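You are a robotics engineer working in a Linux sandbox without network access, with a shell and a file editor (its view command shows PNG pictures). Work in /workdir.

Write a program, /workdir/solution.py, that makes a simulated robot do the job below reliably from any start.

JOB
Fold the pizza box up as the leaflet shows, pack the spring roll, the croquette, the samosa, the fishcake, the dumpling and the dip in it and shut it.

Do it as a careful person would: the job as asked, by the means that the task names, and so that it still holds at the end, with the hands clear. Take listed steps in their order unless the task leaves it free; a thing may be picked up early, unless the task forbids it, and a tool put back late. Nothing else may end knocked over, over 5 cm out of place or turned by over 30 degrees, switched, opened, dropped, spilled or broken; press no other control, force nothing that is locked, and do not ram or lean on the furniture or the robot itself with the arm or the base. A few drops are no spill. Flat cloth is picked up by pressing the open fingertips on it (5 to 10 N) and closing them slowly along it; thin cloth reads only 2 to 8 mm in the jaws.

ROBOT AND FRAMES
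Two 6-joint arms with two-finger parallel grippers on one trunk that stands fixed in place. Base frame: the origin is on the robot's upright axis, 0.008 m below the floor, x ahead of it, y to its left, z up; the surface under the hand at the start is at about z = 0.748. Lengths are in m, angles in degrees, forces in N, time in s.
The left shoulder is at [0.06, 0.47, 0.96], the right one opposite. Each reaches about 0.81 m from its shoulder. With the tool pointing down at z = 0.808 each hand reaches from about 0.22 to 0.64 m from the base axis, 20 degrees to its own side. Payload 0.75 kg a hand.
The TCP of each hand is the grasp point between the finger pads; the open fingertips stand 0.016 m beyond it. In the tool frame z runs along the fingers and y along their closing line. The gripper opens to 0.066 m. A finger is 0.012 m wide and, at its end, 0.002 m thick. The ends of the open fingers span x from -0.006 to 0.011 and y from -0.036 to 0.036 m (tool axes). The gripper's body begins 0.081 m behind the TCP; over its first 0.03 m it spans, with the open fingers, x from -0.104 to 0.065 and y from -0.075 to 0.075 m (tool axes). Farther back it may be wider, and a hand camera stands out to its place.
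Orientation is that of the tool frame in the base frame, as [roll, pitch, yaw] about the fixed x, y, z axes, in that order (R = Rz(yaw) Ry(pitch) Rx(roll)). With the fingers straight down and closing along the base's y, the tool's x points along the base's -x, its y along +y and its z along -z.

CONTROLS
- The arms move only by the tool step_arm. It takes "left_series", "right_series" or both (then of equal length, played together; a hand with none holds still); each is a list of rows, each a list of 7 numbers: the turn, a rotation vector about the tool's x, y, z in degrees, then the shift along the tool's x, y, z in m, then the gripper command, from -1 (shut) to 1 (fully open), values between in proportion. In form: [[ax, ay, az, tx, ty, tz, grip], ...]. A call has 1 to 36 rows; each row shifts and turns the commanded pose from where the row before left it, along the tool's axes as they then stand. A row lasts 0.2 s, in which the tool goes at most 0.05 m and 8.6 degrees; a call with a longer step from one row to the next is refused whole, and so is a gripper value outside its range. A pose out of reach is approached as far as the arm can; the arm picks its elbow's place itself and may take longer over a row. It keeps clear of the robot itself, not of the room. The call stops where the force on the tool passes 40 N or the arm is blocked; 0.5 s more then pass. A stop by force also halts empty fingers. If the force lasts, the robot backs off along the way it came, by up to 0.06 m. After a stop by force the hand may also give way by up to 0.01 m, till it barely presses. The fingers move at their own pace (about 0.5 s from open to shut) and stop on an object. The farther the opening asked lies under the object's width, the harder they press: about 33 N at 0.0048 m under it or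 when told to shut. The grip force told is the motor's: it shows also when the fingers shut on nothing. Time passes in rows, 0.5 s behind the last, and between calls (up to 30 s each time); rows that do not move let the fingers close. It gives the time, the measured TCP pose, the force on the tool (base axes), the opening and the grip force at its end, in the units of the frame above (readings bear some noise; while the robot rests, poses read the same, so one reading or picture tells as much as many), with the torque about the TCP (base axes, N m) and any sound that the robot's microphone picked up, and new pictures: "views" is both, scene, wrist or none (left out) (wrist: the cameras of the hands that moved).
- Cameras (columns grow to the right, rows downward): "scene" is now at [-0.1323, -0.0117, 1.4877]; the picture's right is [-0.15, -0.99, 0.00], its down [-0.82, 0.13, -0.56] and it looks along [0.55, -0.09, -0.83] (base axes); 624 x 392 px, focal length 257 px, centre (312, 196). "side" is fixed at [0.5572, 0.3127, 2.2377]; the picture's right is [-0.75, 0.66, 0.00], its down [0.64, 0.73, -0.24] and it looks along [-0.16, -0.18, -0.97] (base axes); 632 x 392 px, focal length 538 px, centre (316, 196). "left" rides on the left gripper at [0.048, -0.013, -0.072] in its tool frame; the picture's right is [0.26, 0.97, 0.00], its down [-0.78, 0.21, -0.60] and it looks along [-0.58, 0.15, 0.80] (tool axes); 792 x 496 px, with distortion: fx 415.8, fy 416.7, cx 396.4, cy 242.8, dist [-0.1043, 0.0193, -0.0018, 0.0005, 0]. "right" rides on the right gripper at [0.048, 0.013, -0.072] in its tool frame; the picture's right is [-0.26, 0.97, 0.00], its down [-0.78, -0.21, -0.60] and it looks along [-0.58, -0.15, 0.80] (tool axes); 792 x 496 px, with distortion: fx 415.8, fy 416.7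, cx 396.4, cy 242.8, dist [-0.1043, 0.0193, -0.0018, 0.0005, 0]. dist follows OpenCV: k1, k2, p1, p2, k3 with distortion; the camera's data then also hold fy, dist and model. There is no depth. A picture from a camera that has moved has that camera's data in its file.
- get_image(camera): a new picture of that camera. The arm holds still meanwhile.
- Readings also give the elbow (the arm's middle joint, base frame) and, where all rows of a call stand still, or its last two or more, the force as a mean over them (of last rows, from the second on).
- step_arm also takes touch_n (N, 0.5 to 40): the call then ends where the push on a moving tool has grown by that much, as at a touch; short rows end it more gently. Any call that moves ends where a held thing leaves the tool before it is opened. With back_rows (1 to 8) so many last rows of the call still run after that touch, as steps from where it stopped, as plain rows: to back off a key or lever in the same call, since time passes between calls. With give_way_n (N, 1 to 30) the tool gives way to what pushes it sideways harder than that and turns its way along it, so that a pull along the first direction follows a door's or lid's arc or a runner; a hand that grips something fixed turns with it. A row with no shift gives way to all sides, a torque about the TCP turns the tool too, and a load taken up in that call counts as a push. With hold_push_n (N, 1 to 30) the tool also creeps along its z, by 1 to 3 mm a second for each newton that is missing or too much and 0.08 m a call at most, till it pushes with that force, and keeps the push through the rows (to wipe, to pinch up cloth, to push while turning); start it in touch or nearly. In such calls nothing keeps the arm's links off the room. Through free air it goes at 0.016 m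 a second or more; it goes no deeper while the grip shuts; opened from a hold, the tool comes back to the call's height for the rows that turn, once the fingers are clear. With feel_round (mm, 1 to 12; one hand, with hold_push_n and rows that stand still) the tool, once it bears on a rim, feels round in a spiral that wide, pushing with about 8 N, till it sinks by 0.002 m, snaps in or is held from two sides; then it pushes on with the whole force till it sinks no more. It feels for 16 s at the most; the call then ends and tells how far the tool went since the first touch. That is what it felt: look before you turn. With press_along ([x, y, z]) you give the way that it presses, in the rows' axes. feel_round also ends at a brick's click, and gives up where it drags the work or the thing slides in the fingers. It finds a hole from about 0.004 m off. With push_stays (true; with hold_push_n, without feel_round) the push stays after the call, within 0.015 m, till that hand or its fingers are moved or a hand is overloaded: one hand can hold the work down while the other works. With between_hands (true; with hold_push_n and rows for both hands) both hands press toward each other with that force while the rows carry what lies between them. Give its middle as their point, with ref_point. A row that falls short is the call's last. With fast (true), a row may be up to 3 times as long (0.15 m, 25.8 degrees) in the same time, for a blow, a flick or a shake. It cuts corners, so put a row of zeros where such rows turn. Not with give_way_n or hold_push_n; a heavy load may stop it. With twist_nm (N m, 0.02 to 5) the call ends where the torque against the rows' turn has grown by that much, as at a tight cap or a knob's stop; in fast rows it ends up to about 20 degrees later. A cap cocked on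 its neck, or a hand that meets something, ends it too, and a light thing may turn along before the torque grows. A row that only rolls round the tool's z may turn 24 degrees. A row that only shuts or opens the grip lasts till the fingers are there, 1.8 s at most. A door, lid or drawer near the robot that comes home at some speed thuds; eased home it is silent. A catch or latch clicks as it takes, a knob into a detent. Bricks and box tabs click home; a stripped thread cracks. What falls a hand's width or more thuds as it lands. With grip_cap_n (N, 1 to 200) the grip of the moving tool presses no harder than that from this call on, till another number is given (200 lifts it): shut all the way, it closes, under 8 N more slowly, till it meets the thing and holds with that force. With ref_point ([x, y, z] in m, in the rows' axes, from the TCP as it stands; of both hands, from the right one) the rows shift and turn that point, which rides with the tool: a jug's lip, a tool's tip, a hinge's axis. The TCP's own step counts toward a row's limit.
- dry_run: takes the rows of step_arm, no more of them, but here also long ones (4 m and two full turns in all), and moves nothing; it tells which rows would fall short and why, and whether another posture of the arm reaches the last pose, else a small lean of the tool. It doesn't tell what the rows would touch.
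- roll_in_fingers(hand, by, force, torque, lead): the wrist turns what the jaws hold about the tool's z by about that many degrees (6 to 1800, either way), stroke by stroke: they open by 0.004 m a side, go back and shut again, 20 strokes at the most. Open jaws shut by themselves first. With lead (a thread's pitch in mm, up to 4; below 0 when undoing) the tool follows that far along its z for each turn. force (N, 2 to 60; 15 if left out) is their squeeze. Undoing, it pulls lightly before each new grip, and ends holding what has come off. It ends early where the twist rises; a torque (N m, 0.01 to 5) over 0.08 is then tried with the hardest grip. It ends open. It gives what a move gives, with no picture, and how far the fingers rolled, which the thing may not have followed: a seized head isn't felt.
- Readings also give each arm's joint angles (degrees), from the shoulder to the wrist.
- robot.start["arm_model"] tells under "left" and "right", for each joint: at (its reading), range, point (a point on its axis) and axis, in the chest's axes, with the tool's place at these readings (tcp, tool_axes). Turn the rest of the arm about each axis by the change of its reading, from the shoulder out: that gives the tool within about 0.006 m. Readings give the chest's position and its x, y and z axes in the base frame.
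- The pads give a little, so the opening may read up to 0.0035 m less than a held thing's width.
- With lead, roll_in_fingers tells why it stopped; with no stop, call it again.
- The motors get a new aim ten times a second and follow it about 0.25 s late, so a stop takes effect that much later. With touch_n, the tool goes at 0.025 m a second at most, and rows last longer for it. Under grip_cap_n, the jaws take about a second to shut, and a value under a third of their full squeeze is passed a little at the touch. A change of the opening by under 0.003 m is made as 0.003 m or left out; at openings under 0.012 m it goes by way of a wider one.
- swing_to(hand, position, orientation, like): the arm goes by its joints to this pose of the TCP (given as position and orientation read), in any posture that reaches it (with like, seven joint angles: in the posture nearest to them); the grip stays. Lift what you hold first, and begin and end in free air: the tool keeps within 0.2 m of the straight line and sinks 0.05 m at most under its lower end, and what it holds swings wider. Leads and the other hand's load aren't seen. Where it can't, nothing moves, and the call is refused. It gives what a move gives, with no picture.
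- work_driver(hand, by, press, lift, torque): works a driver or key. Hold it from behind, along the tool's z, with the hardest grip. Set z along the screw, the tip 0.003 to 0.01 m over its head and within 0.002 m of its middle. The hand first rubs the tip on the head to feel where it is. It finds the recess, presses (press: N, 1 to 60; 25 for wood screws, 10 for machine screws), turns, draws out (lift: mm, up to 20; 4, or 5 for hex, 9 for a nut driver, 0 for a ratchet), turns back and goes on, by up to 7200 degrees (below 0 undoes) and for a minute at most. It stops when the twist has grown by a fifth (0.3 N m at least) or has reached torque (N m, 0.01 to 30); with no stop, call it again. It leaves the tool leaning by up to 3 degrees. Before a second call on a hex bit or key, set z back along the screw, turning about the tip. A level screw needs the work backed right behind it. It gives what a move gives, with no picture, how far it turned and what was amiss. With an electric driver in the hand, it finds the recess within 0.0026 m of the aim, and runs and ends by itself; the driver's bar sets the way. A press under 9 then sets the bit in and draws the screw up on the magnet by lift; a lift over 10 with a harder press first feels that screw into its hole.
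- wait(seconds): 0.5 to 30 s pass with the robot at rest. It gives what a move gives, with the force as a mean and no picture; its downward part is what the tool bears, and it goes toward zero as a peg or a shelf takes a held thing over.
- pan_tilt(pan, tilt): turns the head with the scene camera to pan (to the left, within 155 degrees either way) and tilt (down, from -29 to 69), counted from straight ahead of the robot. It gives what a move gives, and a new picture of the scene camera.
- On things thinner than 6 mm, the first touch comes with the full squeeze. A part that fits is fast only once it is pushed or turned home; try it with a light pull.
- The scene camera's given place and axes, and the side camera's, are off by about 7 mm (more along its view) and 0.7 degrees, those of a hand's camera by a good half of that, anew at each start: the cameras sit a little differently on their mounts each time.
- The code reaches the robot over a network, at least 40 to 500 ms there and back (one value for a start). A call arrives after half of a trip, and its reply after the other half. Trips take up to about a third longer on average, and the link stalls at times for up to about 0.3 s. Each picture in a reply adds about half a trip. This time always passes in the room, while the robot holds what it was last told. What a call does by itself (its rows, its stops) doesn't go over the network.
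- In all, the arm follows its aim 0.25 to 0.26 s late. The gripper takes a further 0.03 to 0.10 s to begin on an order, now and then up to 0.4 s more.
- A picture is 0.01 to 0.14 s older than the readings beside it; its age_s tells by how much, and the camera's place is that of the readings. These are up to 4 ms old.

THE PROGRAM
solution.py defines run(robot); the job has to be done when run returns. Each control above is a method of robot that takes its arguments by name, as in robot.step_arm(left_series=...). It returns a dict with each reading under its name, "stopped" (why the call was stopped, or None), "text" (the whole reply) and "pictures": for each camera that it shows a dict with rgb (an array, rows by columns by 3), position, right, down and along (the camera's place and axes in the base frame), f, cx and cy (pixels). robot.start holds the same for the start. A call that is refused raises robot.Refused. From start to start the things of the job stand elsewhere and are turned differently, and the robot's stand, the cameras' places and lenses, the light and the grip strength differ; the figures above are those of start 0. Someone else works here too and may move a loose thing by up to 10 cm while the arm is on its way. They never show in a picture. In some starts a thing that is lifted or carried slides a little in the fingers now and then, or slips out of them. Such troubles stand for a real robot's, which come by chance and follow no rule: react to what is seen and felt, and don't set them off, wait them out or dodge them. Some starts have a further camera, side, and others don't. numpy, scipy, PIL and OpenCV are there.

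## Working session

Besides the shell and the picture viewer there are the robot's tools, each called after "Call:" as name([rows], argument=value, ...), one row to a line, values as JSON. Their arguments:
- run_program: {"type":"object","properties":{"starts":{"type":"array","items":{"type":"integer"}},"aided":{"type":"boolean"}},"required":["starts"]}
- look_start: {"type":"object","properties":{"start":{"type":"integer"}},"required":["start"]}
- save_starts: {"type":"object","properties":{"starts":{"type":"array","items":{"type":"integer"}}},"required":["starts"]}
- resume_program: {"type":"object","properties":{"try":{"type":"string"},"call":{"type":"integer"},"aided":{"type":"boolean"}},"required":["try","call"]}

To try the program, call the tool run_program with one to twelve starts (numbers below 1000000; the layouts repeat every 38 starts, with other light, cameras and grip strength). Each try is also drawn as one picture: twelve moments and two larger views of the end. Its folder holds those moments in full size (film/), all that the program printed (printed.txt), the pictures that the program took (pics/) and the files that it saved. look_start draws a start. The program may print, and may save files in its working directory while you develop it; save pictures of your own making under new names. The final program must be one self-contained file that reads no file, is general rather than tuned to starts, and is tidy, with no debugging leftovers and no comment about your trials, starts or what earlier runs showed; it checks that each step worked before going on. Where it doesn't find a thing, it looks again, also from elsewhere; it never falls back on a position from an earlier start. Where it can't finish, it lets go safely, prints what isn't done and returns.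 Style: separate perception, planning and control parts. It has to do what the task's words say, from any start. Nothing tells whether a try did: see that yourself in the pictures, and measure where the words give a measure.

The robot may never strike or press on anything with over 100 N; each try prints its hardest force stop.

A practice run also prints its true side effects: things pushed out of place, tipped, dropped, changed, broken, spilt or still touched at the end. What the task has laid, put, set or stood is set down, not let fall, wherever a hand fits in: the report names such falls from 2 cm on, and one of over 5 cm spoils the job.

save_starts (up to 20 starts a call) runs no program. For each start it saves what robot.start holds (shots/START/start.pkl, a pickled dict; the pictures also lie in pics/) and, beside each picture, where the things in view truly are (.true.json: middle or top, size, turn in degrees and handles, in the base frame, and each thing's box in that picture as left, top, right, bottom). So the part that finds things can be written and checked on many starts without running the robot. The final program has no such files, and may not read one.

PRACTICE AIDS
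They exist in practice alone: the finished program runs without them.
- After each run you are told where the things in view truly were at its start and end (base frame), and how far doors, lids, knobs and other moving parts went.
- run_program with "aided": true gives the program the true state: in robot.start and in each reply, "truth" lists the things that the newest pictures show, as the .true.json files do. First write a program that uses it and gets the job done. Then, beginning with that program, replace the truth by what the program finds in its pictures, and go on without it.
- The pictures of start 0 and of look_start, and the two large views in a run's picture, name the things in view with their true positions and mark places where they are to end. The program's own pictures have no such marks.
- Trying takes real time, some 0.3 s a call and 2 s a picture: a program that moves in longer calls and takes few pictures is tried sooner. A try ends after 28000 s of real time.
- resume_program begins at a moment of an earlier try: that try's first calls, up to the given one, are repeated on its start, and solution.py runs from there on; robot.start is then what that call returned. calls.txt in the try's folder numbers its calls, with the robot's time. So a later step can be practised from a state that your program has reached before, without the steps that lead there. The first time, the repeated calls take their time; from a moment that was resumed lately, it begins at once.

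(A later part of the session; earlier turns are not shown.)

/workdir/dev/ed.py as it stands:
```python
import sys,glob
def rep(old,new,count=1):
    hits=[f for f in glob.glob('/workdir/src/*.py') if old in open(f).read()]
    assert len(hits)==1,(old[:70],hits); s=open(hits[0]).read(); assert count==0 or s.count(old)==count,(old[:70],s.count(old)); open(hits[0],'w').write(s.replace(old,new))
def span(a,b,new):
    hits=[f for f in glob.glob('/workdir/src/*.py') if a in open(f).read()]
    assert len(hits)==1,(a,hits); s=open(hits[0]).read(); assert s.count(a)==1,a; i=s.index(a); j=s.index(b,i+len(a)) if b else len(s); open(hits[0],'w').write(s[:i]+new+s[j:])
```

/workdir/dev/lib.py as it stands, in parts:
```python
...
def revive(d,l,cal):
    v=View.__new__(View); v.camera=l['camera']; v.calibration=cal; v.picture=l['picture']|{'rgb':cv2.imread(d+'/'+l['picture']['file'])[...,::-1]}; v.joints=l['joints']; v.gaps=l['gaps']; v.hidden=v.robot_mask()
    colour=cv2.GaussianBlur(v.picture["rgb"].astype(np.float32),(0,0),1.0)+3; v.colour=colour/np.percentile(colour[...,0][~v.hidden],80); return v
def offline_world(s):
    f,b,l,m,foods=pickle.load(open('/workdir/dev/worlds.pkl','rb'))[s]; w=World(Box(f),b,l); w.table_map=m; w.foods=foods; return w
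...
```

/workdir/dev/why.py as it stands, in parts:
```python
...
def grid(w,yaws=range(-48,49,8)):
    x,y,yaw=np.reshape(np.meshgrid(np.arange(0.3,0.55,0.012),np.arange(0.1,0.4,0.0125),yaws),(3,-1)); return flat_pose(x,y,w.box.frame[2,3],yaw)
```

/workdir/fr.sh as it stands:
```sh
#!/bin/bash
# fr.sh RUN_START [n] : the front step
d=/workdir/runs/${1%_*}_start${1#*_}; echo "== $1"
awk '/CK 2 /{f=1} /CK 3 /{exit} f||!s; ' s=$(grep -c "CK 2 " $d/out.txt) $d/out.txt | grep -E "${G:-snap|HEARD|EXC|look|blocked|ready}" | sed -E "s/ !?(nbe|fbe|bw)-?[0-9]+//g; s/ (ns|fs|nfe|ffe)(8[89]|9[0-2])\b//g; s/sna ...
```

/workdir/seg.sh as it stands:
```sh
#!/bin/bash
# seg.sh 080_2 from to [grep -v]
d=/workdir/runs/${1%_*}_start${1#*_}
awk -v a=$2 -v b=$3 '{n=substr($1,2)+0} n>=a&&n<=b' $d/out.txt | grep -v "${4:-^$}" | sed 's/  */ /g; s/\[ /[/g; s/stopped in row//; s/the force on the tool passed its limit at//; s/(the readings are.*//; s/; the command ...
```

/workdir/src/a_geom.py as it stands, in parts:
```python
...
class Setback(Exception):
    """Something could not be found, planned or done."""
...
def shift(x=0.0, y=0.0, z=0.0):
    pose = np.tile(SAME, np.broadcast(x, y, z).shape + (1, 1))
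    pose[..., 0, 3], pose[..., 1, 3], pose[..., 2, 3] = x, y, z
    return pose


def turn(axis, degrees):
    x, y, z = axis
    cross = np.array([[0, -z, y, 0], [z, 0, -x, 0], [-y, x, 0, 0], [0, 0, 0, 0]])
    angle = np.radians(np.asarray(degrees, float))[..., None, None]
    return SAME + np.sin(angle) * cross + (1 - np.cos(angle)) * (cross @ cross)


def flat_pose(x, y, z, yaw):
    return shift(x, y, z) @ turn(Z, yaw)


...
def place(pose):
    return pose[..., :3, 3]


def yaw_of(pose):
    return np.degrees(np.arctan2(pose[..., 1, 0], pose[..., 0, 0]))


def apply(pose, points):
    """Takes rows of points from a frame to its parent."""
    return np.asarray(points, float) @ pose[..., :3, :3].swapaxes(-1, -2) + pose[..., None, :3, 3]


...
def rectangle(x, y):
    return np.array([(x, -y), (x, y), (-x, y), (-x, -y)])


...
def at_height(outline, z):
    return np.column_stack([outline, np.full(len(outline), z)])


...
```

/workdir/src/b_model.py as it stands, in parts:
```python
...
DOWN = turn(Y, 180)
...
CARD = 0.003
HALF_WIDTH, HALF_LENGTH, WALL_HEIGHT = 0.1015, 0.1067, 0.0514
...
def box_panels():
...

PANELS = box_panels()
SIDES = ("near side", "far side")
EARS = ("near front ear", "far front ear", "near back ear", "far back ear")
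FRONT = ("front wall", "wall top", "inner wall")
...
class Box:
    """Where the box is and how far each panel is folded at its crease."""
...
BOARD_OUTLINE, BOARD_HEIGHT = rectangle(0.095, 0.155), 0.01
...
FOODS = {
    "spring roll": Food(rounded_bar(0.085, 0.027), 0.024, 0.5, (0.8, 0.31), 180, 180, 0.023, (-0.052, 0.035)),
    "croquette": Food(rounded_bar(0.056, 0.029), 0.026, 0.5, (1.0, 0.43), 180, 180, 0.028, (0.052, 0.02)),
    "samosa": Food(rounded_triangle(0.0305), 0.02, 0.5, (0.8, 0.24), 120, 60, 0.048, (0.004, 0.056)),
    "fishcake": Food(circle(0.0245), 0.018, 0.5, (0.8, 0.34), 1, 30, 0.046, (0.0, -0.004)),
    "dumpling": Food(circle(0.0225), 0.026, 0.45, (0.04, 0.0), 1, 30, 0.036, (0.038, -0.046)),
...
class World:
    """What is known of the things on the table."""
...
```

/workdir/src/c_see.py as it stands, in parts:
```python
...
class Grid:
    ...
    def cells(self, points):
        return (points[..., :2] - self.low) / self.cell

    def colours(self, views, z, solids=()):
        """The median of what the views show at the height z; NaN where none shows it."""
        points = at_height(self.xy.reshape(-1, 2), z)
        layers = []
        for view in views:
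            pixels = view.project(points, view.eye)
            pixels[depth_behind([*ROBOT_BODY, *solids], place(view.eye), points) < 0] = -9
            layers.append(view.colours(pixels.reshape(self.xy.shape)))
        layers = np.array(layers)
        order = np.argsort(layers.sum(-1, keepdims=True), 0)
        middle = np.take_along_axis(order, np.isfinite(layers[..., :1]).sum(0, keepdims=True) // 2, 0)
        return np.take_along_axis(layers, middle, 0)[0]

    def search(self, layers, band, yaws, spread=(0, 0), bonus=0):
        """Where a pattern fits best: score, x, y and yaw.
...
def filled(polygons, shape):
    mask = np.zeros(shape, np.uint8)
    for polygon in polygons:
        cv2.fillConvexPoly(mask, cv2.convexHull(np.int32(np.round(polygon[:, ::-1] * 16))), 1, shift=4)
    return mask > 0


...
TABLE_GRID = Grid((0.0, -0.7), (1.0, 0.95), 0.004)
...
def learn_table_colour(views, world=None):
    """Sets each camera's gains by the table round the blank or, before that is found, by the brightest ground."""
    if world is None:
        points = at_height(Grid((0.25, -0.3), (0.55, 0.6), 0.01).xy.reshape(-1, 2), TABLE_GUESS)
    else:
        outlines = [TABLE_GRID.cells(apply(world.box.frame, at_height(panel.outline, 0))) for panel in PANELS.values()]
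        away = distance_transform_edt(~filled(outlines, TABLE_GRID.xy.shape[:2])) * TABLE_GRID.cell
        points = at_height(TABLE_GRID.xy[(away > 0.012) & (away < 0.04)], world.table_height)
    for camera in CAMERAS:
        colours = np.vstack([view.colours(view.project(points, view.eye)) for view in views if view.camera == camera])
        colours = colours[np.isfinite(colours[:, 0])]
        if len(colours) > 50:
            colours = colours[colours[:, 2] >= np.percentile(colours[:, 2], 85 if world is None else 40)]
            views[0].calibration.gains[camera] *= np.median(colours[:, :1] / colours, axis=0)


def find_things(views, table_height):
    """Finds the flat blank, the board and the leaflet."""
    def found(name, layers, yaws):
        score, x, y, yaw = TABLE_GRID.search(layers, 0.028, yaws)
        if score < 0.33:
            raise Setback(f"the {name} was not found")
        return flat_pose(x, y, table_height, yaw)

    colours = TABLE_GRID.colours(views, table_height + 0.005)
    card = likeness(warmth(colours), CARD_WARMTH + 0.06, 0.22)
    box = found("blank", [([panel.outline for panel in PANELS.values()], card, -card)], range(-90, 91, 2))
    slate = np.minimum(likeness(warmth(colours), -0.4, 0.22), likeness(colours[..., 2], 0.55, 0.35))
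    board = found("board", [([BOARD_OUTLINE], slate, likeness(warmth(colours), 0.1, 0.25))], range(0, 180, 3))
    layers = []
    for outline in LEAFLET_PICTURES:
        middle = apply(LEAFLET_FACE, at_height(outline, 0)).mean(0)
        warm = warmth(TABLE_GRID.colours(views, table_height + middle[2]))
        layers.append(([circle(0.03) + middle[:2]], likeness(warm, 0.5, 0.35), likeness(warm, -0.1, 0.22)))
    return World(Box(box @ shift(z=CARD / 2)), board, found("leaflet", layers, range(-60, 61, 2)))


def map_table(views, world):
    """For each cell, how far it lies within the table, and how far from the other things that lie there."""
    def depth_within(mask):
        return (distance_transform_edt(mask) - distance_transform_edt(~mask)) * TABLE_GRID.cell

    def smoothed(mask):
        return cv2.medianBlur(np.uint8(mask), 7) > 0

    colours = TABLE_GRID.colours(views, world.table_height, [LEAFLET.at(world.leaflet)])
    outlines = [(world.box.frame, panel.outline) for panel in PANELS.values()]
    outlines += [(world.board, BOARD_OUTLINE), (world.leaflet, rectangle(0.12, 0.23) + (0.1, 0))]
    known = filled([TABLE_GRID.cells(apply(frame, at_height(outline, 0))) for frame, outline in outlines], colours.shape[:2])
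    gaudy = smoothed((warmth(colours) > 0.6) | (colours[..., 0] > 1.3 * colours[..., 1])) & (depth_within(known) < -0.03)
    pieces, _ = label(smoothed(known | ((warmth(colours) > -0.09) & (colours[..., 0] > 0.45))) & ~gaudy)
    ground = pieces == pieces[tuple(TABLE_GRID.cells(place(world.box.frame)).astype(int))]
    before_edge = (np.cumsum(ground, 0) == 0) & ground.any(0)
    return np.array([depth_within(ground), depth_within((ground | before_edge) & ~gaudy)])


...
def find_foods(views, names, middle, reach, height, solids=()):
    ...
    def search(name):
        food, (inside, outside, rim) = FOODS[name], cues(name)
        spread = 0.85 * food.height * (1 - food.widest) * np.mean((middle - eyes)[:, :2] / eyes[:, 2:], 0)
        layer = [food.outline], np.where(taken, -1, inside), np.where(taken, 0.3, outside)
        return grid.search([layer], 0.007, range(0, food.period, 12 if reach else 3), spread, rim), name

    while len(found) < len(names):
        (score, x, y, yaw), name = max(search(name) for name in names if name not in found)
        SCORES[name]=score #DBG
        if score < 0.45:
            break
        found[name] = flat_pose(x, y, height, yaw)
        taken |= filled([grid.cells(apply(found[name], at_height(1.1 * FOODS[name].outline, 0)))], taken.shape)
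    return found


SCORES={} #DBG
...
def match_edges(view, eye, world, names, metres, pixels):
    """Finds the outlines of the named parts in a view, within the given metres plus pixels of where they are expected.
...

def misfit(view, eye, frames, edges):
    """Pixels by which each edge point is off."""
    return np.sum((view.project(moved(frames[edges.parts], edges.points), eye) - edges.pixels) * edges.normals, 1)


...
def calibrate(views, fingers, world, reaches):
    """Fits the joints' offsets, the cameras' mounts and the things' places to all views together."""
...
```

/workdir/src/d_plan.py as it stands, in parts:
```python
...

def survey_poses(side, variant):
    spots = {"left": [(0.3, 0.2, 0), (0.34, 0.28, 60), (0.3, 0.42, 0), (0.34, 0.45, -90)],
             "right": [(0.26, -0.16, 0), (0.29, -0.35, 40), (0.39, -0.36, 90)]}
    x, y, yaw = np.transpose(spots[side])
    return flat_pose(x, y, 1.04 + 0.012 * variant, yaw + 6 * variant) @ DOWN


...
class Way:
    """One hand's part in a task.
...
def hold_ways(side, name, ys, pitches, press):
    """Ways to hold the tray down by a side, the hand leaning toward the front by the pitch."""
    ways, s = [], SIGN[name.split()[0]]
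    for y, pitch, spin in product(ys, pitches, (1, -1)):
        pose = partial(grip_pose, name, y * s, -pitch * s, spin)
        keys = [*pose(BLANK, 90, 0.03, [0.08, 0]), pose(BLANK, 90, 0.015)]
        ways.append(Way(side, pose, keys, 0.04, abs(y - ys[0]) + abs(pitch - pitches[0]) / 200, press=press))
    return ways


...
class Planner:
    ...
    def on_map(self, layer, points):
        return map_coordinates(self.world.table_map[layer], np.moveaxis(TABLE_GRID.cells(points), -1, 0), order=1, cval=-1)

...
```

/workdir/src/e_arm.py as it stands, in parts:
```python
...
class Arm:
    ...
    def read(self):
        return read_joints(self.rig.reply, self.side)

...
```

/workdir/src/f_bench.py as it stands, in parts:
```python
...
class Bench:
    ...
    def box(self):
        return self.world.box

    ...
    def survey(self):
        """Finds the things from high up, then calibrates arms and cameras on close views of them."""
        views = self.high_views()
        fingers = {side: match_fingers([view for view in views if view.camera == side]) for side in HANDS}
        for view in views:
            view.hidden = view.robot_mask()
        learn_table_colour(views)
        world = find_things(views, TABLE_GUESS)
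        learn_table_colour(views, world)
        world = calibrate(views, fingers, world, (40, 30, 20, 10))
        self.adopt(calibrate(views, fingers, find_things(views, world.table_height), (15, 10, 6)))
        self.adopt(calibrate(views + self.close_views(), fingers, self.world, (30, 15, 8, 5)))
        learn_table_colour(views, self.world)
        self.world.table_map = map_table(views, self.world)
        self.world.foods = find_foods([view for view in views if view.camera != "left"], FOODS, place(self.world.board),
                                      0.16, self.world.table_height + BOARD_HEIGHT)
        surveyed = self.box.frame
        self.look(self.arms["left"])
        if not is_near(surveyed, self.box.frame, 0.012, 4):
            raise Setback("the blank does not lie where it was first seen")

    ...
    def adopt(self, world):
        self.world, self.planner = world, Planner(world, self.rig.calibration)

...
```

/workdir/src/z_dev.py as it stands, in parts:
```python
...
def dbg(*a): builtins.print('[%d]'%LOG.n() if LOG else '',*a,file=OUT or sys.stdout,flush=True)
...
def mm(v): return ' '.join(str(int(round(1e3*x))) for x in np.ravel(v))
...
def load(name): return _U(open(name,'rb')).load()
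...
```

View /tmp/m.png

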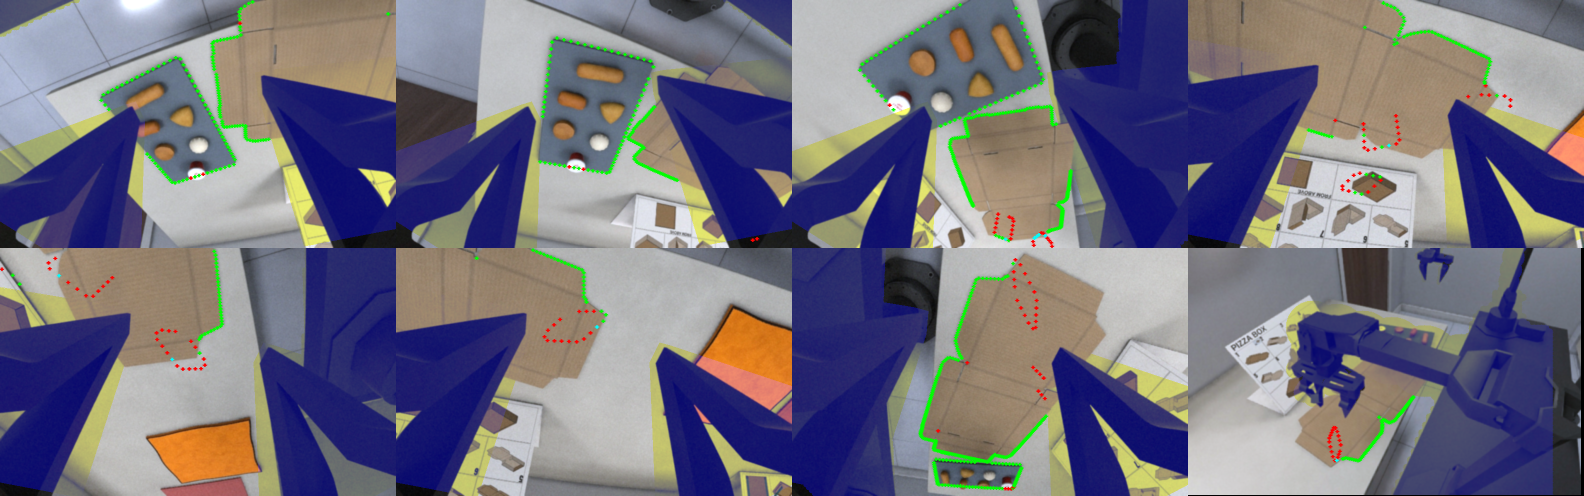

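```bash
cd /workdir; cat dev/worlds.py | head -30; cat > dev/leaf.py <<'EOF'
exec(open('/workdir/dev/lib.py').read())
from multiprocessing import Pool
def one(d):
    s=int(d.split('start')[1]); n,b=load(d+'/ck_0.pkl'); V=[revive(d,l,b.rig.calibration) for l in load(d+'/survey.pkl')]; w=b.world; T=offline_world(s%38).leaflet
    E=[match_edges(v,v.eye,w,['leaflet'],0,5) for v in V]
    return '%s leaf %s y%d ref %s y%d'%(d[-11:],mm(place(w.leaflet)[:2]),yaw_of(w.leaflet),mm(place(T)[:2]),yaw_of(T))+' | '+' '.join('%d/%d'%((e.weights>0).sum(),len(e.weights)) for e in E[:8])+' all %d/%d'%(sum((e.weights>0).sum() for e in E),sum(len(e.weights) for e in E))
if __name__=='__main__':
    for r in Pool(2).imap(one,sorted(glob.glob('/workdir/runs/08[568]_start*'))): print(r,flush=True)
EOF
OMP_NUM_THREADS=1 python3 dev/leaf.py
```

```text
exec(open('/workdir/dev/lib.py').read())
from multiprocessing import Pool
src=open('/workdir/src/c_see.py').read(); exec(src[src.index('def find_things'):src.index('def map_table')].replace('0.33','-9'))
def one(s):
    r=pickle.load(open(f'/workdir/shots/{s}/start.pkl','rb')); cal=Calibration(); V=[View(r,c,cal) for c in CAMERAS]; F={v.camera:match_fingers([v]) for v in V[:2]}; V=[View(r,c,cal) for c in CAMERAS]; T=things(s); b=T['pizza box']; c=T.get('chopping board'); z=b['centre'][2]-0.0015
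    if c is None: learn_table_colour(V); B=find_things(V,z).board; c=dict(centre=place(B),yaw=yaw_of(B))
    w=World(Box(flat_pose(*b['centre'],b['yaw'])),flat_pose(*c['centre'][:2],z,c['yaw']),None)
    c2=Calibration(); v2=View(r|{'pictures':{'scene':r['pictures']['side']}},'scene',c2); learn_table_colour([v2]+[View(r,c,c2) for c in HANDS],w); learn_table_colour(V,w); best=[]
    for VV in ([v2],[V[2]],V+[v2],V[:2]):
        try: w.leaflet=find_things(VV,z).leaflet
        except Setback: continue
        best.append((np.concatenate([match_edges(v,v.eye,w,['leaflet'],0.012,1).weights for v in (V[0],V[2],v2)]).sum(),w.leaflet))
    sc,w.leaflet=max(best,key=lambda p:p[0]); w.table_map=map_table(V+[v2],w); foods={n:flat_pose(*T[n]['centre'][:2],z+0.01,T[n]['yaw']) for n in FOODS if n in T}
    if s in(0,9,16,19,21,22,23,31,32): print(s,mm(place(w.leaflet)[:2]),round(yaw_of(w.leaflet)-b['yaw']),round(sc,1),len(foods),end=' | ',flush=True)
    return w.box.frame,w.board,w.leaflet,w.table_map,foods
if __name__=='__main__':
    cv2.setNumThreads(1); R=Pool(2).map(one,range(38),1); pickle.dump(R,open('/workdir/dev/worlds.pkl','wb'))
/085_start0 leaf 544 184 y2 ref 532 180 y-4 | 0/0 29/32 44/54 20/20 14/14 0/0 24/26 54/54 all 236/265
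/085_start1 leaf 525 263 y0 ref 520 264 y2 | 0/0 0/1 26/32 45/45 8/8 19/19 37/39 23/23 all 238/259
085_start15 leaf 726 41 y-43 ref 728 40 y-44 | 22/30 44/54 0/0 19/19 0/0 0/0 11/11 54/54 all 258/296
085_start20 leaf 561 356 y-1 ref 580 344 y-4 | 0/0 0/0 32/39 43/43 14/14 20/20 20/20 34/34 all 214/232
085_start34 leaf 581 120 y6 ref 600 132 y8 | 0/0 33/34 40/40 20/20 11/11 0/0 11/11 50/54 all 304/331
/085_start7 leaf 587 235 y0 ref 592 244 y0 | 0/0 13/21 41/53 50/50 2/2 19/19 11/11 54/54 all 231/261
086_start42 leaf 623 107 y0 ref 648 100 y0 | 5/5 31/34 40/40 20/20 5/5 0/0 6/6 40/41 all 241/252
086_start44 leaf 678 193 y-18 ref 664 208 y-18 | 0/0 38/48 29/29 46/46 0/0 15/15 2/2 54/54 all 258/278
086_start48 leaf 535 231 y0 ref 548 220 y-4 | 0/0 19/26 42/54 39/39 0/0 13/13 31/32 54/54 all 264/301
086_start50 leaf 641 247 y12 ref 660 240 y14 | 0/0 20/20 21/21 54/54 0/0 20/20 12/12 40/40 all 204/216
086_start51 leaf 586 314 y-3 ref 588 312 y-2 | 0/0 0/0 35/44 49/49 7/7 20/20 16/16 53/54 all 227/247
086_start52 leaf 604 275 y0 ref 608 272 y-2 | 0/0 25/34 42/47 49/50 4/4 15/15 12/12 28/28 all 252/282
086_start59 leaf 601 229 y9 ref 612 228 y8 | 0/0 26/27 40/43 51/51 0/0 17/17 10/10 49/54 all 277/294
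086_start63 leaf 544 130 y0 ref 544 124 y0 | 4/4 20/25 42/54 20/20 13/13 0/0 27/30 51/54 all 251/296
086_start65 leaf 522 237 y8 ref 536 240 y6 | 0/0 11/16 38/49 50/50 2/2 16/16 13/13 49/54 all 233/262
086_start75 leaf 618 252 y-6 ref 628 344 y-8 | 0/0 20/29 31/37 45/46 0/0 14/14 2/2 31/31 all 168/192
088_start11 leaf 642 106 y-7 ref 636 88 y-8 | 24/25 49/54 26/26 20/20 5/5 0/0 10/11 54/54 all 233/242
088_start16 leaf 552 142 y1 ref 556 136 y0 | 4/4 31/34 42/54 24/24 6/6 3/3 20/23 54/54 all 282/324
088_start17 leaf 611 192 y5 ref 616 196 y4 | 0/0 28/31 33/33 48/48 0/0 12/12 0/0 49/49 all 307/331
088_start18 leaf 594 216 y12 ref 596 204 y14 | 0/0 26/29 42/44 45/45 0/0 12/12 0/0 47/54 all 326/357
088_start19 leaf 607 182 y-1 ref 612 180 y0 | 0/0 22/27 40/50 29/29 5/5 5/5 24/24 52/54 all 298/322
088_start22 leaf 673 237 y-2 ref 680 220 y-6 | 0/0 31/34 32/33 48/48 0/0 20/20 12/12 54/54 all 372/410
088_start24 leaf 647 227 y-8 ref 656 220 y-8 | 0/0 30/34 29/30 39/39 0/0 13/13 8/8 53/54 all 270/287
088_start26 leaf 666 153 y2 ref 656 156 y4 | 2/2 30/32 20/20 36/36 7/7 3/3 0/0 20/20 all 247/275
088_start28 leaf 446 315 y32 ref 676 168 y4 | 0/0 0/2 9/29 9/36 4/33 4/18 1/26 1/19 all 39/210
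088_start29 leaf 690 124 y-2 ref 684 124 y-2 | 22/23 47/50 1/1 20/20 2/2 0/0 6/6 54/54 all 238/254
088_start30 leaf 559 253 y10 ref 572 252 y10 | 0/0 27/28 49/54 51/51 6/6 20/20 14/14 49/54 all 267/278
088_start31 leaf 635 92 y-17 ref 632 96 y-16 | 4/4 46/50 13/13 20/20 5/5 0/0 15/15 53/54 all 284/302
```

```bash
cd /workdir; cat > /tmp/e.py <<'EOF'
exec(open('dev/ed.py').read())
span('def survey_poses(side, variant):','\n\n# =====','''def survey_poses(side, variant):
    spots = {"left": [(0.36, 0.19, -8, 25), (0.3, 0.2, 0, 0), (0.34, 0.28, 60, 0), (0.3, 0.42, 0, 0), (0.34, 0.45, -90, 0)],
             "right": [(0.26, -0.16, 0, 0), (0.29, -0.35, 40, 0), (0.39, -0.36, 90, 0)]}
    x, y, yaw, tilt = np.transpose(spots[side])
    return flat_pose(x, y, 1.04 + 0.012 * variant, yaw + 6 * variant) @ turn(-Y, tilt) @ DOWN
''')
rep('''        outlines = [TABLE_GRID.cells(apply(world.box.frame, at_height(panel.outline, 0))) for panel in PANELS.values()]
        away = distance_transform_edt(~filled(outlines, TABLE_GRID.xy.shape[:2])) * TABLE_GRID.cell
''','''        away = distance_transform_edt(~TABLE_GRID.covered(world.box.frame, BLANK_OUTLINES)) * TABLE_GRID.cell
''')
rep('''    def colours(self, views, z, solids=()):''','''    def covered(self, frame, outlines):
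        return filled([self.cells(apply(frame, at_height(outline, 0))) for outline in outlines], self.xy.shape[:2])

    def colours(self, views, z, solids=()):''')
rep('''    outlines = [(world.box.frame, panel.outline) for panel in PANELS.values()]
    outlines += [(world.board, BOARD_OUTLINE), (world.leaflet, rectangle(0.12, 0.23) + (0.1, 0))]
    known = filled([TABLE_GRID.cells(apply(frame, at_height(outline, 0))) for frame, outline in outlines], colours.shape[:2])
''','''    known = (TABLE_GRID.covered(world.box.frame, BLANK_OUTLINES) | TABLE_GRID.covered(world.board, [BOARD_OUTLINE])
             | TABLE_GRID.covered(world.leaflet, [rectangle(0.12, 0.23) + (0.1, 0)]))
''')
rep('''filled([grid.cells(apply(found[name], at_height(1.1 * FOODS[name].outline, 0)))], taken.shape)''','''grid.covered(found[name], [1.1 * FOODS[name].outline])''')
rep('''PANELS = box_panels()
''','''PANELS = box_panels()
BLANK_OUTLINES = [panel.outline for panel in PANELS.values()]
''')
rep('''    def found(name, layers, yaws):
        score, x, y, yaw = TABLE_GRID.search(layers, 0.028, yaws)
''','''    def found(name, layers, yaws, taken=False):
        score, x, y, yaw = TABLE_GRID.search(layers, 0.028, yaws, bonus=-1.0 * taken)
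        SCORES[name]=score #DBG
''')
rep('''[([panel.outline for panel in PANELS.values()], card, -card)]''','''[(BLANK_OUTLINES, card, -card)]''')
rep('''    return World(Box(box @ shift(z=CARD / 2)), board, found("leaflet", layers, range(-60, 61, 2)))''','''    leaflet = found("leaflet", layers, range(-60, 61, 2), TABLE_GRID.covered(box, [np.vstack(BLANK_OUTLINES)]))
    return World(Box(box @ shift(z=CARD / 2)), board, leaflet)''')
rep('''def misfit(view, eye, frames, edges):''','''def outline_share(views, world, name):
    """How much of a thing's outline the views bear out."""
    weights = np.concatenate([match_edges(view, view.eye, world, [name], 0, 5).weights for view in views])
    return weights.sum() / (len(weights) + 15)


def misfit(view, eye, frames, edges):''')
rep('''        self.adopt(calibrate(views, fingers, find_things(views, world.table_height), (15, 10, 6)))
''','''        world = calibrate(views, fingers, find_things(views, world.table_height), (15, 10, 6))
        for name in "board", "leaflet":
            dbg('share',name,'%.2f'%outline_share(views, world, name),'%.2f'%SCORES[name]) #DBG
            if outline_share(views, world, name) < 0.45:
                raise Setback(f"the {name} was not seen clearly")
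        self.adopt(world)
''')
rep('''        ways.append(Way(side, pose, keys, 0.04, abs(y - ys[0]) + abs(pitch - pitches[0]) / 200, press=press))''','''        ways.append(Way(side, pose, keys, 0.04, abs(y - ys[0]) + abs(pitch - pitches[0]) / 200,
                        footing=(s * HALF_WIDTH, y, 0), press=press))''')
EOF
python3 /tmp/e.py; cat > /tmp/t.py <<'EOF'
exec(open('/workdir/dev/lib.py').read())
from multiprocessing import Pool
def one(d):
    s=int(d.split('start')[1]); n,b=load(d+'/ck_0.pkl'); V=[revive(d,l,b.rig.calibration) for l in load(d+'/survey.pkl')][:8]; w=b.world
    o='%s board %.2f leaf %.2f'%(d[-7:],outline_share(V,w,'board'),outline_share(V,w,'leaflet'))
    if s in (28,29,26): w2=find_things(V,w.table_height); o+=' %s %d %.2f'%(mm(place(w2.leaflet)[:2]),yaw_of(w2.leaflet),SCORES['leaflet'])
    ys=np.arange(-0.3,0.61,0.1); xs=np.arange(0.15,0.45,0.002); E=[xs[np.argmax(b.planner.on_map(0,np.column_stack([xs,0*xs+y,xs]))>0)] for y in ys]
    return o+' edge '+mm(E)
if __name__=='__main__':
    for r in Pool(2).imap(one,sorted(glob.glob('/workdir/runs/08[68]_start*'))): print(r,flush=True)
EOF
OMP_NUM_THREADS=1 python3 /tmp/t.py; OMP_NUM_THREADS=1 python3 dev/sim.py 2>&1 | cut -c1-130
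```

```text
start42 board 0.95 leaf 0.89 edge 186 190 198 210 214 218 226 194 222 210
start44 board 0.95 leaf 0.88 edge 202 214 226 242 254 262 266 254 234 314
start48 board 0.96 leaf 0.85 edge 182 190 176 210 150 150 150 150 150 150
start50 board 0.94 leaf 0.92 edge 246 242 242 238 238 234 226 226 226 222
start51 board 0.95 leaf 0.88 edge 206 206 202 202 198 202 222 194 190 214
start52 board 0.94 leaf 0.85 edge 186 190 190 194 202 194 182 198 172 202
start59 board 0.94 leaf 0.89 edge 214 210 206 190 198 198 194 190 186 182
start63 board 0.91 leaf 0.82 edge 186 178 186 198 194 186 178 172 172 186
start65 board 0.93 leaf 0.83 edge 172 176 172 176 150 150 150 150 150 164
start75 board 0.95 leaf 0.82 edge 186 182 186 194 186 194 214 230 238 246
start11 board 0.94 leaf 0.90 edge 210 222 230 238 242 258 266 278 290 298
start16 board 0.94 leaf 0.85 edge 194 182 176 168 152 158 150 156 178 172
start17 board 0.94 leaf 0.90 edge 202 206 202 210 210 206 210 206 210 210
start18 board 0.95 leaf 0.86 edge 222 218 210 206 198 194 186 182 178 172
start19 board 0.94 leaf 0.85 edge 210 210 206 198 202 206 198 198 194 210
start22 board 0.94 leaf 0.91 edge 266 270 274 270 274 274 274 278 282 282
start24 board 0.94 leaf 0.89 edge 214 222 226 230 234 238 242 246 250 254
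start26 board 0.95 leaf 0.87 664 140 2 0.54 edge 234 242 246 250 226 258 266 274 282 262
start28 board 0.92 leaf 0.13 676 156 -2 0.44 edge 298 298 266 270 278 278 270 266 262 258
start29 board 0.95 leaf 0.89 692 112 -2 0.61 edge 294 286 286 282 270 278 270 266 262 258
start30 board 0.95 leaf 0.89 edge 214 206 194 178 172 152 156 150 152 156
start31 board 0.95 leaf 0.89 edge 178 182 194 206 222 234 246 258 270 282
0: fFo [39,19,4] nNo [35,17,0] eeeeRL2w2w1f2 [34,7,0] {r15r21r33r15r15r0}C 9s
1: fFo [37,42,-20] nNo [35,22,8] ee [35,24,0] eeRL2w2w2f2 [33,9,-8] {r25r25r0~l0r15r15r0}C 14s
2: nNo [39,29,-8] fFoeeee [41,24,-8] RLwwf [38,6,-8] {r15r25r0~l0r15r15r0}C 7s
3: nNofFoe [39,21,0] eeeRLwwf [36,6,0] {r25r29r33r15r15r0}C 6s
4: fFon2N1oe [34,2,-16] eeeRLwwf{r15r15r15r0r0r0}C 2s
5: fFo [43,29,0] nNo [39,27,-8] eeeeR [39,22,0] Lwwf [34,14,0] {l15r15~l0r15~l0r25r25r15}C 7s
6: fFonNo [39,26,-8] eeeeR [39,22,0] Lwwf [36,12,0] {r33r0>l15r0>l15l25r25r15}C 9s
7: fFo [41,36,-24] nNoeee [40,25,-8] eRLwwf [33,19,-8] {r15>l0r0>l0r0>l0r0>l0l15l15}C 7s
8: nNo [38,20,8] fFoeeeeRLw [38,20,0] wf [35,6,-8] {r15r21r33r15r0r15}C 8s
9: fFo [39,20,-8] nN2oeeeeRLwwf [33,7,-8] {r15r21r33r15r0r0}C 3s
10: fF SLIDE[29,25,2] o [40,29,8] nNo [38,29,-8] eeeeR [39,22,0] Lwwf [36,14,8] {l0l28l33r33r0>l0r15}C 6s
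11: nNo [39,27,-8] fFoeeeeR [40,21,-8] Lwwf [35,6,-8] {r15r25r33r15r0r0}C 7s
12: nNo [35,26,0] fFoeeeeRL2w2w2f2 [36,15,8] {l25r0>l15l25r0>l15l33r15}C 5s
13: nNo [36,24,16] fFo [39,26,-8] eeeeR2 [39,22,0] Lwwf [36,14,8] {r33r0>l0r0>l0l25r0>l0r15}C 9s
14: fFo [43,24,-8] nNoeeee [40,27,-8] R [40,22,0] Lwwf [34,16,0] {l15l33l15r33l25r15}C 9s
15: nN SLIDE[48,21,-25] o [49,17,40] fFo [50,22,-48] eee [49,22,-16] e [50,19,-40] R2 [49,16,0] Lwwf [44,9,-16] {l21l31l33r25r15r1
16: fFo [41,35,-32] nNoeee [38,20,0] eRLwwf [34,7,0] {r15r21r33r15r15r0}C 7s
17: f1Fo [43,19,0] nNoe [38,20,0] eeeRLwwf [34,7,0] {r15r21r33r15r15r0}C 6s
18: nNo [35,25,0] fFoeeeeRL2w2w2f2 [33,7,-16] {r15r15r33r15r0r0}C 4s
19: fFo [41,22,-8] nNoeeeeRLwwf [33,7,-8] {r28~l0r21r33r15r0r0}C 5s
20:  SLIDE[30,29,-13] fFo [43,32,0] nNo [40,27,-8] eeee [38,29,-8] R [39,22,0] Lwwf [35,19,-8] {l0l28l25r0>l0r0>l0r25}C 13s
21: f SLIDE[36,11,-10] Fo [43,19,0] nNoe [36,19,0] eeeRLwwf [34,7,0] {r29r21r33r15r15r0}C 7s
22: nNo [39,29,-8] fFoeeeeR [41,22,-8] Lwwf [36,7,0] {r15r29r33r15r15r0}C 9s
23: nNo [39,29,-8] fFoeeeeR [40,22,0] Lwwf [39,6,-8] {r25r33r0~l0r15r15r15}C 9s
24: nNo [38,20,8] fFoeeeeRLw [38,20,0] wf [34,7,0] {r21~l0r21r33r15r15r0}C 10s
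25:  SLIDE[30,25,-7] fFo [41,35,-24] nNoeee [36,21,0] eRLwwf [33,9,-16] {r25r25r0~l0r15r0r0}C 7s
26: nNo [38,29,-8] fFoeeeeR [39,22,-8] Lwwf [34,7,-8] {r15r21r33r15r0r0}C 9s
27: fFo [38,34,16] nN1o [36,25,0] eeeeRL1w1w1f1 [33,9,-8] {r15r25r0~l0r15r15r0}C 6s
28: nNo [38,26,-8] fFoeeeeR [41,22,-8] Lwwf [36,6,-8] {r15r21r33r15r15r0}C 10s
29: nNo [38,29,-8] fFoeeeeR [39,24,0] Lwwf [36,6,0] {r28~l0r21r25r15r15r0}C 13s
30: fFo [41,14,8] nNoe [38,20,0] eeeRLwwf [34,7,0] {r15r21r33r15r15r25}C 9s
31: nNo [36,26,0] fFoeeeeR [39,22,0] Lwwf [43,2,0] {r15r29r25r15r15r0}C 12s
32: fFon2Noe [39,22,0] eeeRLwwf [35,6,0] {r15r21r33r15r15r15}C 6s
33: fFo [44,25,-8] nNoeeeeR [44,20,-8] Lwwf [33,7,-8] {r15r21r33r15r0r0}C 9s
34: fFo [41,24,0] nNoeeeeRLwwf [34,7,0] {r15r21r33r15r15r0}C 5s
35: fFo [41,22,-8] nNoeeeeRLwwf [33,7,-8] {r15r21r33r15r0r0}C 6s
36: nNo [38,20,8] fFoeeeeRLw [39,20,0] wf [36,6,0] {r15r29r33r15r15r0}C 9s
37: fF1o [44,32,-8] nNo [38,29,-8] eeeeR [39,22,0] Lwwf [38,15,0] {r21>l0l21r0>l0l15l25l15}C 8s
```

```bash
cd /workdir; W=190 ./seg.sh 088_30 644 790 | sed -E 's/ (nbe|fbe|fw|wt|iw)-?[0-9]+//g' | cut -c1-120 | head -36; ./fr.sh 088_16 8,75 | cut -c1-80
```

```text
[644] CK 3 t=1066 real=1340
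[652] look 40 box 351 220 y4.2 err -2 2 -1 0.2 t0
[656] NOTE right hand out of reach, approached as far as the arm can row 3 (row 3: the arm would meet the robot's body; 
[657] NOTE right hand out of reach, approached as far as the arm can row 1 (row 1: the arm would meet the robot's body; 
[658] NOTE right hand out of reach, approached as far as the arm can row 1 (row 1: the arm would meet the robot's body; 
[663] look 41 box 355 218 y3.7 err -1 0 -1 0.7 t0
[663] ready l[0,0] r[ns,0.05,25,-1]
[668] snap 365 238 821 y3 t15 F4,11,-4 g1.7
[671] snap 365 237 821 y3 t15 l-3 F2,3,-4 g0.0
[678] snap 353 203 756 y2 t4 bw41 l15 F-2,-1,3 g0.0
[682] NOTE the left forearm leant on something, up to 5 N 
[684] snap 362 200 812 y3 t5 bw28 l19 F4,10,-9 g2.0
[685] NOTE the left forearm leant on something, up to 9 N 
[687] snap 367 201 833 y3 t4 bw33 F2,0,-3 g0.0
[693] snap 357 190 795 y2 t20 bw61 F2,1,-4 g0.0
[698] snap 355 190 792 y2 t20 bw75 l24 F3,2,-5 g0.0
[708] look 42 FAIL the box was not seen clearly box 355 218 y3.7 err 1 27 -54 1.7 t20 bw=70/27 l=46
[713] look 43 FAIL the box was not seen clearly box 355 218 y3.7 err 1 28 -54 1.7 t21 bw=70 l=46/9
[717] look 44 FAIL the box was not seen clearly box 355 218 y3.7 err 1 28 -53 1.7 t21 bw=70 l=46/9
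[721] look 45 FAIL the box was not seen clearly box 355 218 y3.7 err 1 29 -53 1.7 t22 bw=70 l=46
[721] EXC [('raise_back_wall', 2271), ('leave_lid', 2250), ('stand_back', 1885), ('look', 1862), ('track_box', 936)] Set
[726] HEARD thud
[737] look 46 box 367 208 y2.1 err -2 2 -1 0.1 t0 bw=5/7 l=7/4
[743] look 47 box 367 207 y2.3 err -2 1 -1 0.3 t0
[756] look 48 box 367 207 y1.8 err -1 1 -1 0.8 t0
[756] ready l[0,0] r[ns,0.05,25,-1]
[759] snap 368 206 737 y1 t0 bw41 l19 F-3,0,2 g0.0
[765] snap 369 202 758 y1 t11 bw23 l13 F2,6,-3 g1.7
[768] snap 372 200 756 y1 t10 bw43 l15 F3,1,-6 g0.0
[773] snap 372 203 737 y0 t0 bw57 l21 F3,0,-4 g0.0
[778] snap 372 202 737 y0 t0 bw88 l13 F3,3,-3 g0.0
[788] look 49 box 371 203 y0.7 err -1 0 -1 0.7 t0 bw=36 l=10
[788] CK 4 t=1433 real=2001
== 088_16
[610] 202 y-1 fw91 wt63 iw20 nfe112 ffe101 F-4,-10,9 g52.4
[616] look 40 err 1 1 0 0.8 !nfe=94/104 !ffe=91/100
[624] 204 y-1 fw91 wt96 iw28 nfe93 ffe93 F0,1,5 g61.9
[626] 206 y-2 fw90 wt98 iw30 nfe93 ffe93 F4,-5,0 g40.2
[629] 206 y-2 fw90 wt97 iw41 F-6,5,1 g34.7
[631] 201 y-1 fw90 wt98 iw48 F-6,6,2 g31.5
[634] 201 y-1 fw90 wt98 iw56 F4,-4,4 g29.3
[636] 202 y-1 fw89 wt96 iw63 F-5,6,3 g23.8
[639] 201 y-1 fw90 wt72 iw108 F6,-7,-3 g8.3
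[642] 201 y-1 fw90 wt70 iw108 F3,-3,-3 g11.3
[644] 202 y-1 fw90 wt70 iw109 F2,-4,0 g9.9
[647] 202 y-1 fw90 wt70 iw109 F-3,1,11 g9.7
[650] 204 y-1 fw90 wt70 iw109 F1,-1,-2 g10.9
[652] 204 y-1 fw90 wt70 iw109 F0,-1,0 g9.9
[655] 203 y-1 fw90 wt70 iw109 F0,0,8 g9.7
[658] 204 y-1 fw90 wt70 iw109 F0,0,-3 g11.7
[660] 204 y-1 fw90 wt71 iw110 F0,0,0 g8.5
[663] 204 y-1 fw90 wt72 iw109 F1,0,9 g8.5
[668] 204 y-1 fw90 wt70 iw108 F0,0,-2 g66.0
[672] look 41 err -6 6 0 0.6 fw=86/90 wt=86/70 iw=90/108
[680] 204 y-1 fw90 wt70 iw108 F0,0,22 g0.0
[689] 204 y-1 fw90 wt70 iw108 F0,-1,28 g0.0
[698] 204 y-1 fw90 wt70 iw107 F4,-3,26 g0.0
[708] look 42 err 1 3 0 0.1 fw=84 wt=94 iw=90
[714] look 43 err 0 5 0 0.4 !wt=94/70 !iw=90/107
[724] look 44 err 0 4 0 0.2 !wt=94/70 !iw=90/107
[724] ready r[-0.068,0] l[ns,-0.04,0,1] l[0.068,0] l[0,90]
[731] 205 y-2 t5 fw53 wt53 iw63 ns86 ffe87 F2,-3,-3 g1.8
[734] 205 y-2 t5 fw53 wt53 iw63 ns86 ffe87 F0,0,2 g0.0
[738] 204 y-1 fw53 wt53 iw63 ffe87 F1,0,2 g0.0
[740] 204 y-1 fw53 wt53 iw63 ffe87 F-3,-6,1 g0.0
[743] 204 y-1 fw88 wt50 iw58 ffe94 F-4,-13,6 g52.1
[749] look 45 err -3 2 0 0.1 !fw=90/82 !wt=68/51 !iw=12/60
[756] 211 y-2 fw85 wt55 iw74 ns87 fs87 F2,-1,2 g61.9
[758] 214 y-2 fw86 wt59 iw78 F2,-3,-2 g39.1
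[760] 218 y-2 fw88 wt69 iw82 F-6,5,3 g34.8
[762] 209 y-2 fw88 wt70 iw82 F-4,5,1 g30.9
[764] 209 y-2 fw88 wt71 iw86 F-5,6,3 g28.2
[766] 209 y-2 fw89 wt74 iw90 F-6,6,2 g22.4
[769] 208 y-2 t1 fw90 wt71 iw109 F6,-6,-3 g8.5
[772] 207 y-2 fw90 wt70 iw109 F5,-5,-2 g11.4
[774] 208 y-2 fw90 wt71 iw110 F6,-5,0 g8.6
[777] 208 y-2 fw90 wt73 iw107 F3,-3,11 g8.6
[780] 211 y-2 fw90 wt75 iw104 F1,-1,-2 g11.6
[782] 210 y-2 fw90 wt76 iw104 F-2,1,-1 g9.2
[785] 211 y-2 fw90 wt79 iw101 F0,-2,5 g9.2
[788] 211 y-2 fw90 wt79 iw100 F0,0,-3 g11.2
[790] 210 y-2 fw90 wt80 iw100 F3,-4,0 g9.0
[793] 211 y-2 fw90 wt80 iw100 F-2,2,9 g8.5
[794] HEARD click, click
[798] 211 y-2 fw90 wt80 iw99 F0,0,-2 g66.0
[805] 211 y-2 fw90 wt90 iw90 F-1,3,26 g0.0
```

```bash
cd /workdir; sed -n '654,660p' runs/088_start30/calls.txt | cut -c1-160; cat > /tmp/t.py <<'EOF'
import pickle,glob
for f in sorted(glob.glob('/workdir/runs/0[6-8]*/log.pkl')):
    try: L=pickle.load(open(f,'rb'))
    except Exception as e: continue
    k=0
    for i,(n,a,r) in enumerate(L):
        for key in r:
            if 'out of reach' in key and k<2:
                k+=1; print(f[14:26],i,[len(v) for v in a.values() if isinstance(v,list)],'dt %.1f'%(r['clock']-[x['clock'] for _,_,x in L[:i] if 'clock' in x][-1]),r['stopped'],key[:24],r[key][:150])
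EOF
python3 /tmp/t.py | tail -24
```

```text
654 1088.7 s step_arm
655 1090.3 s step_arm
656 1091.4 s step_arm
657 1092.2 s step_arm
658 1092.9 s step_arm
659 1096.9 s step_arm
660 1097.9 s wait
080_start5/l 668 [5] dt 1.4 None right hand out of reach, row 4 (row 4: joint 2 at its end (1 is at the shoulder); short by 0.007 m and 1.0 degrees)
081_start15/ 229 [3] dt 2.0 None left hand out of reach,  row 1 (row 1: the arm can't take that pose from this posture; short by 0.0 m and 4.0 degrees)
086_start48/ 1683 [3] dt 1.6 None right hand out of reach, row 1 (row 1: the arm is stretched; short by 0.0 m and 5.0 degrees)
086_start59/ 939 [3] dt 1.9 None right hand out of reach, row 1 (row 1: the arm is stretched; short by 0.0 m and 4.0 degrees)
088_start29/ 679 [3] dt 1.3 None right hand out of reach, row 3 (row 3: the arm would meet the robot's body; short by 0.004 m and 0.0 degrees)
088_start29/ 718 [3] dt 1.2 None right hand out of reach, row 3 (row 3: the arm would meet the robot's body; short by 0.006 m and 1.0 degrees)
088_start30/ 656 [3] dt 1.1 None right hand out of reach, row 3 (row 3: the arm would meet the robot's body; short by 0.006 m and 1.0 degrees)
088_start30/ 657 [3] dt 0.8 None right hand out of reach, row 1 (row 1: the arm would meet the robot's body; short by 0.007 m and 1.0 degrees)
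```

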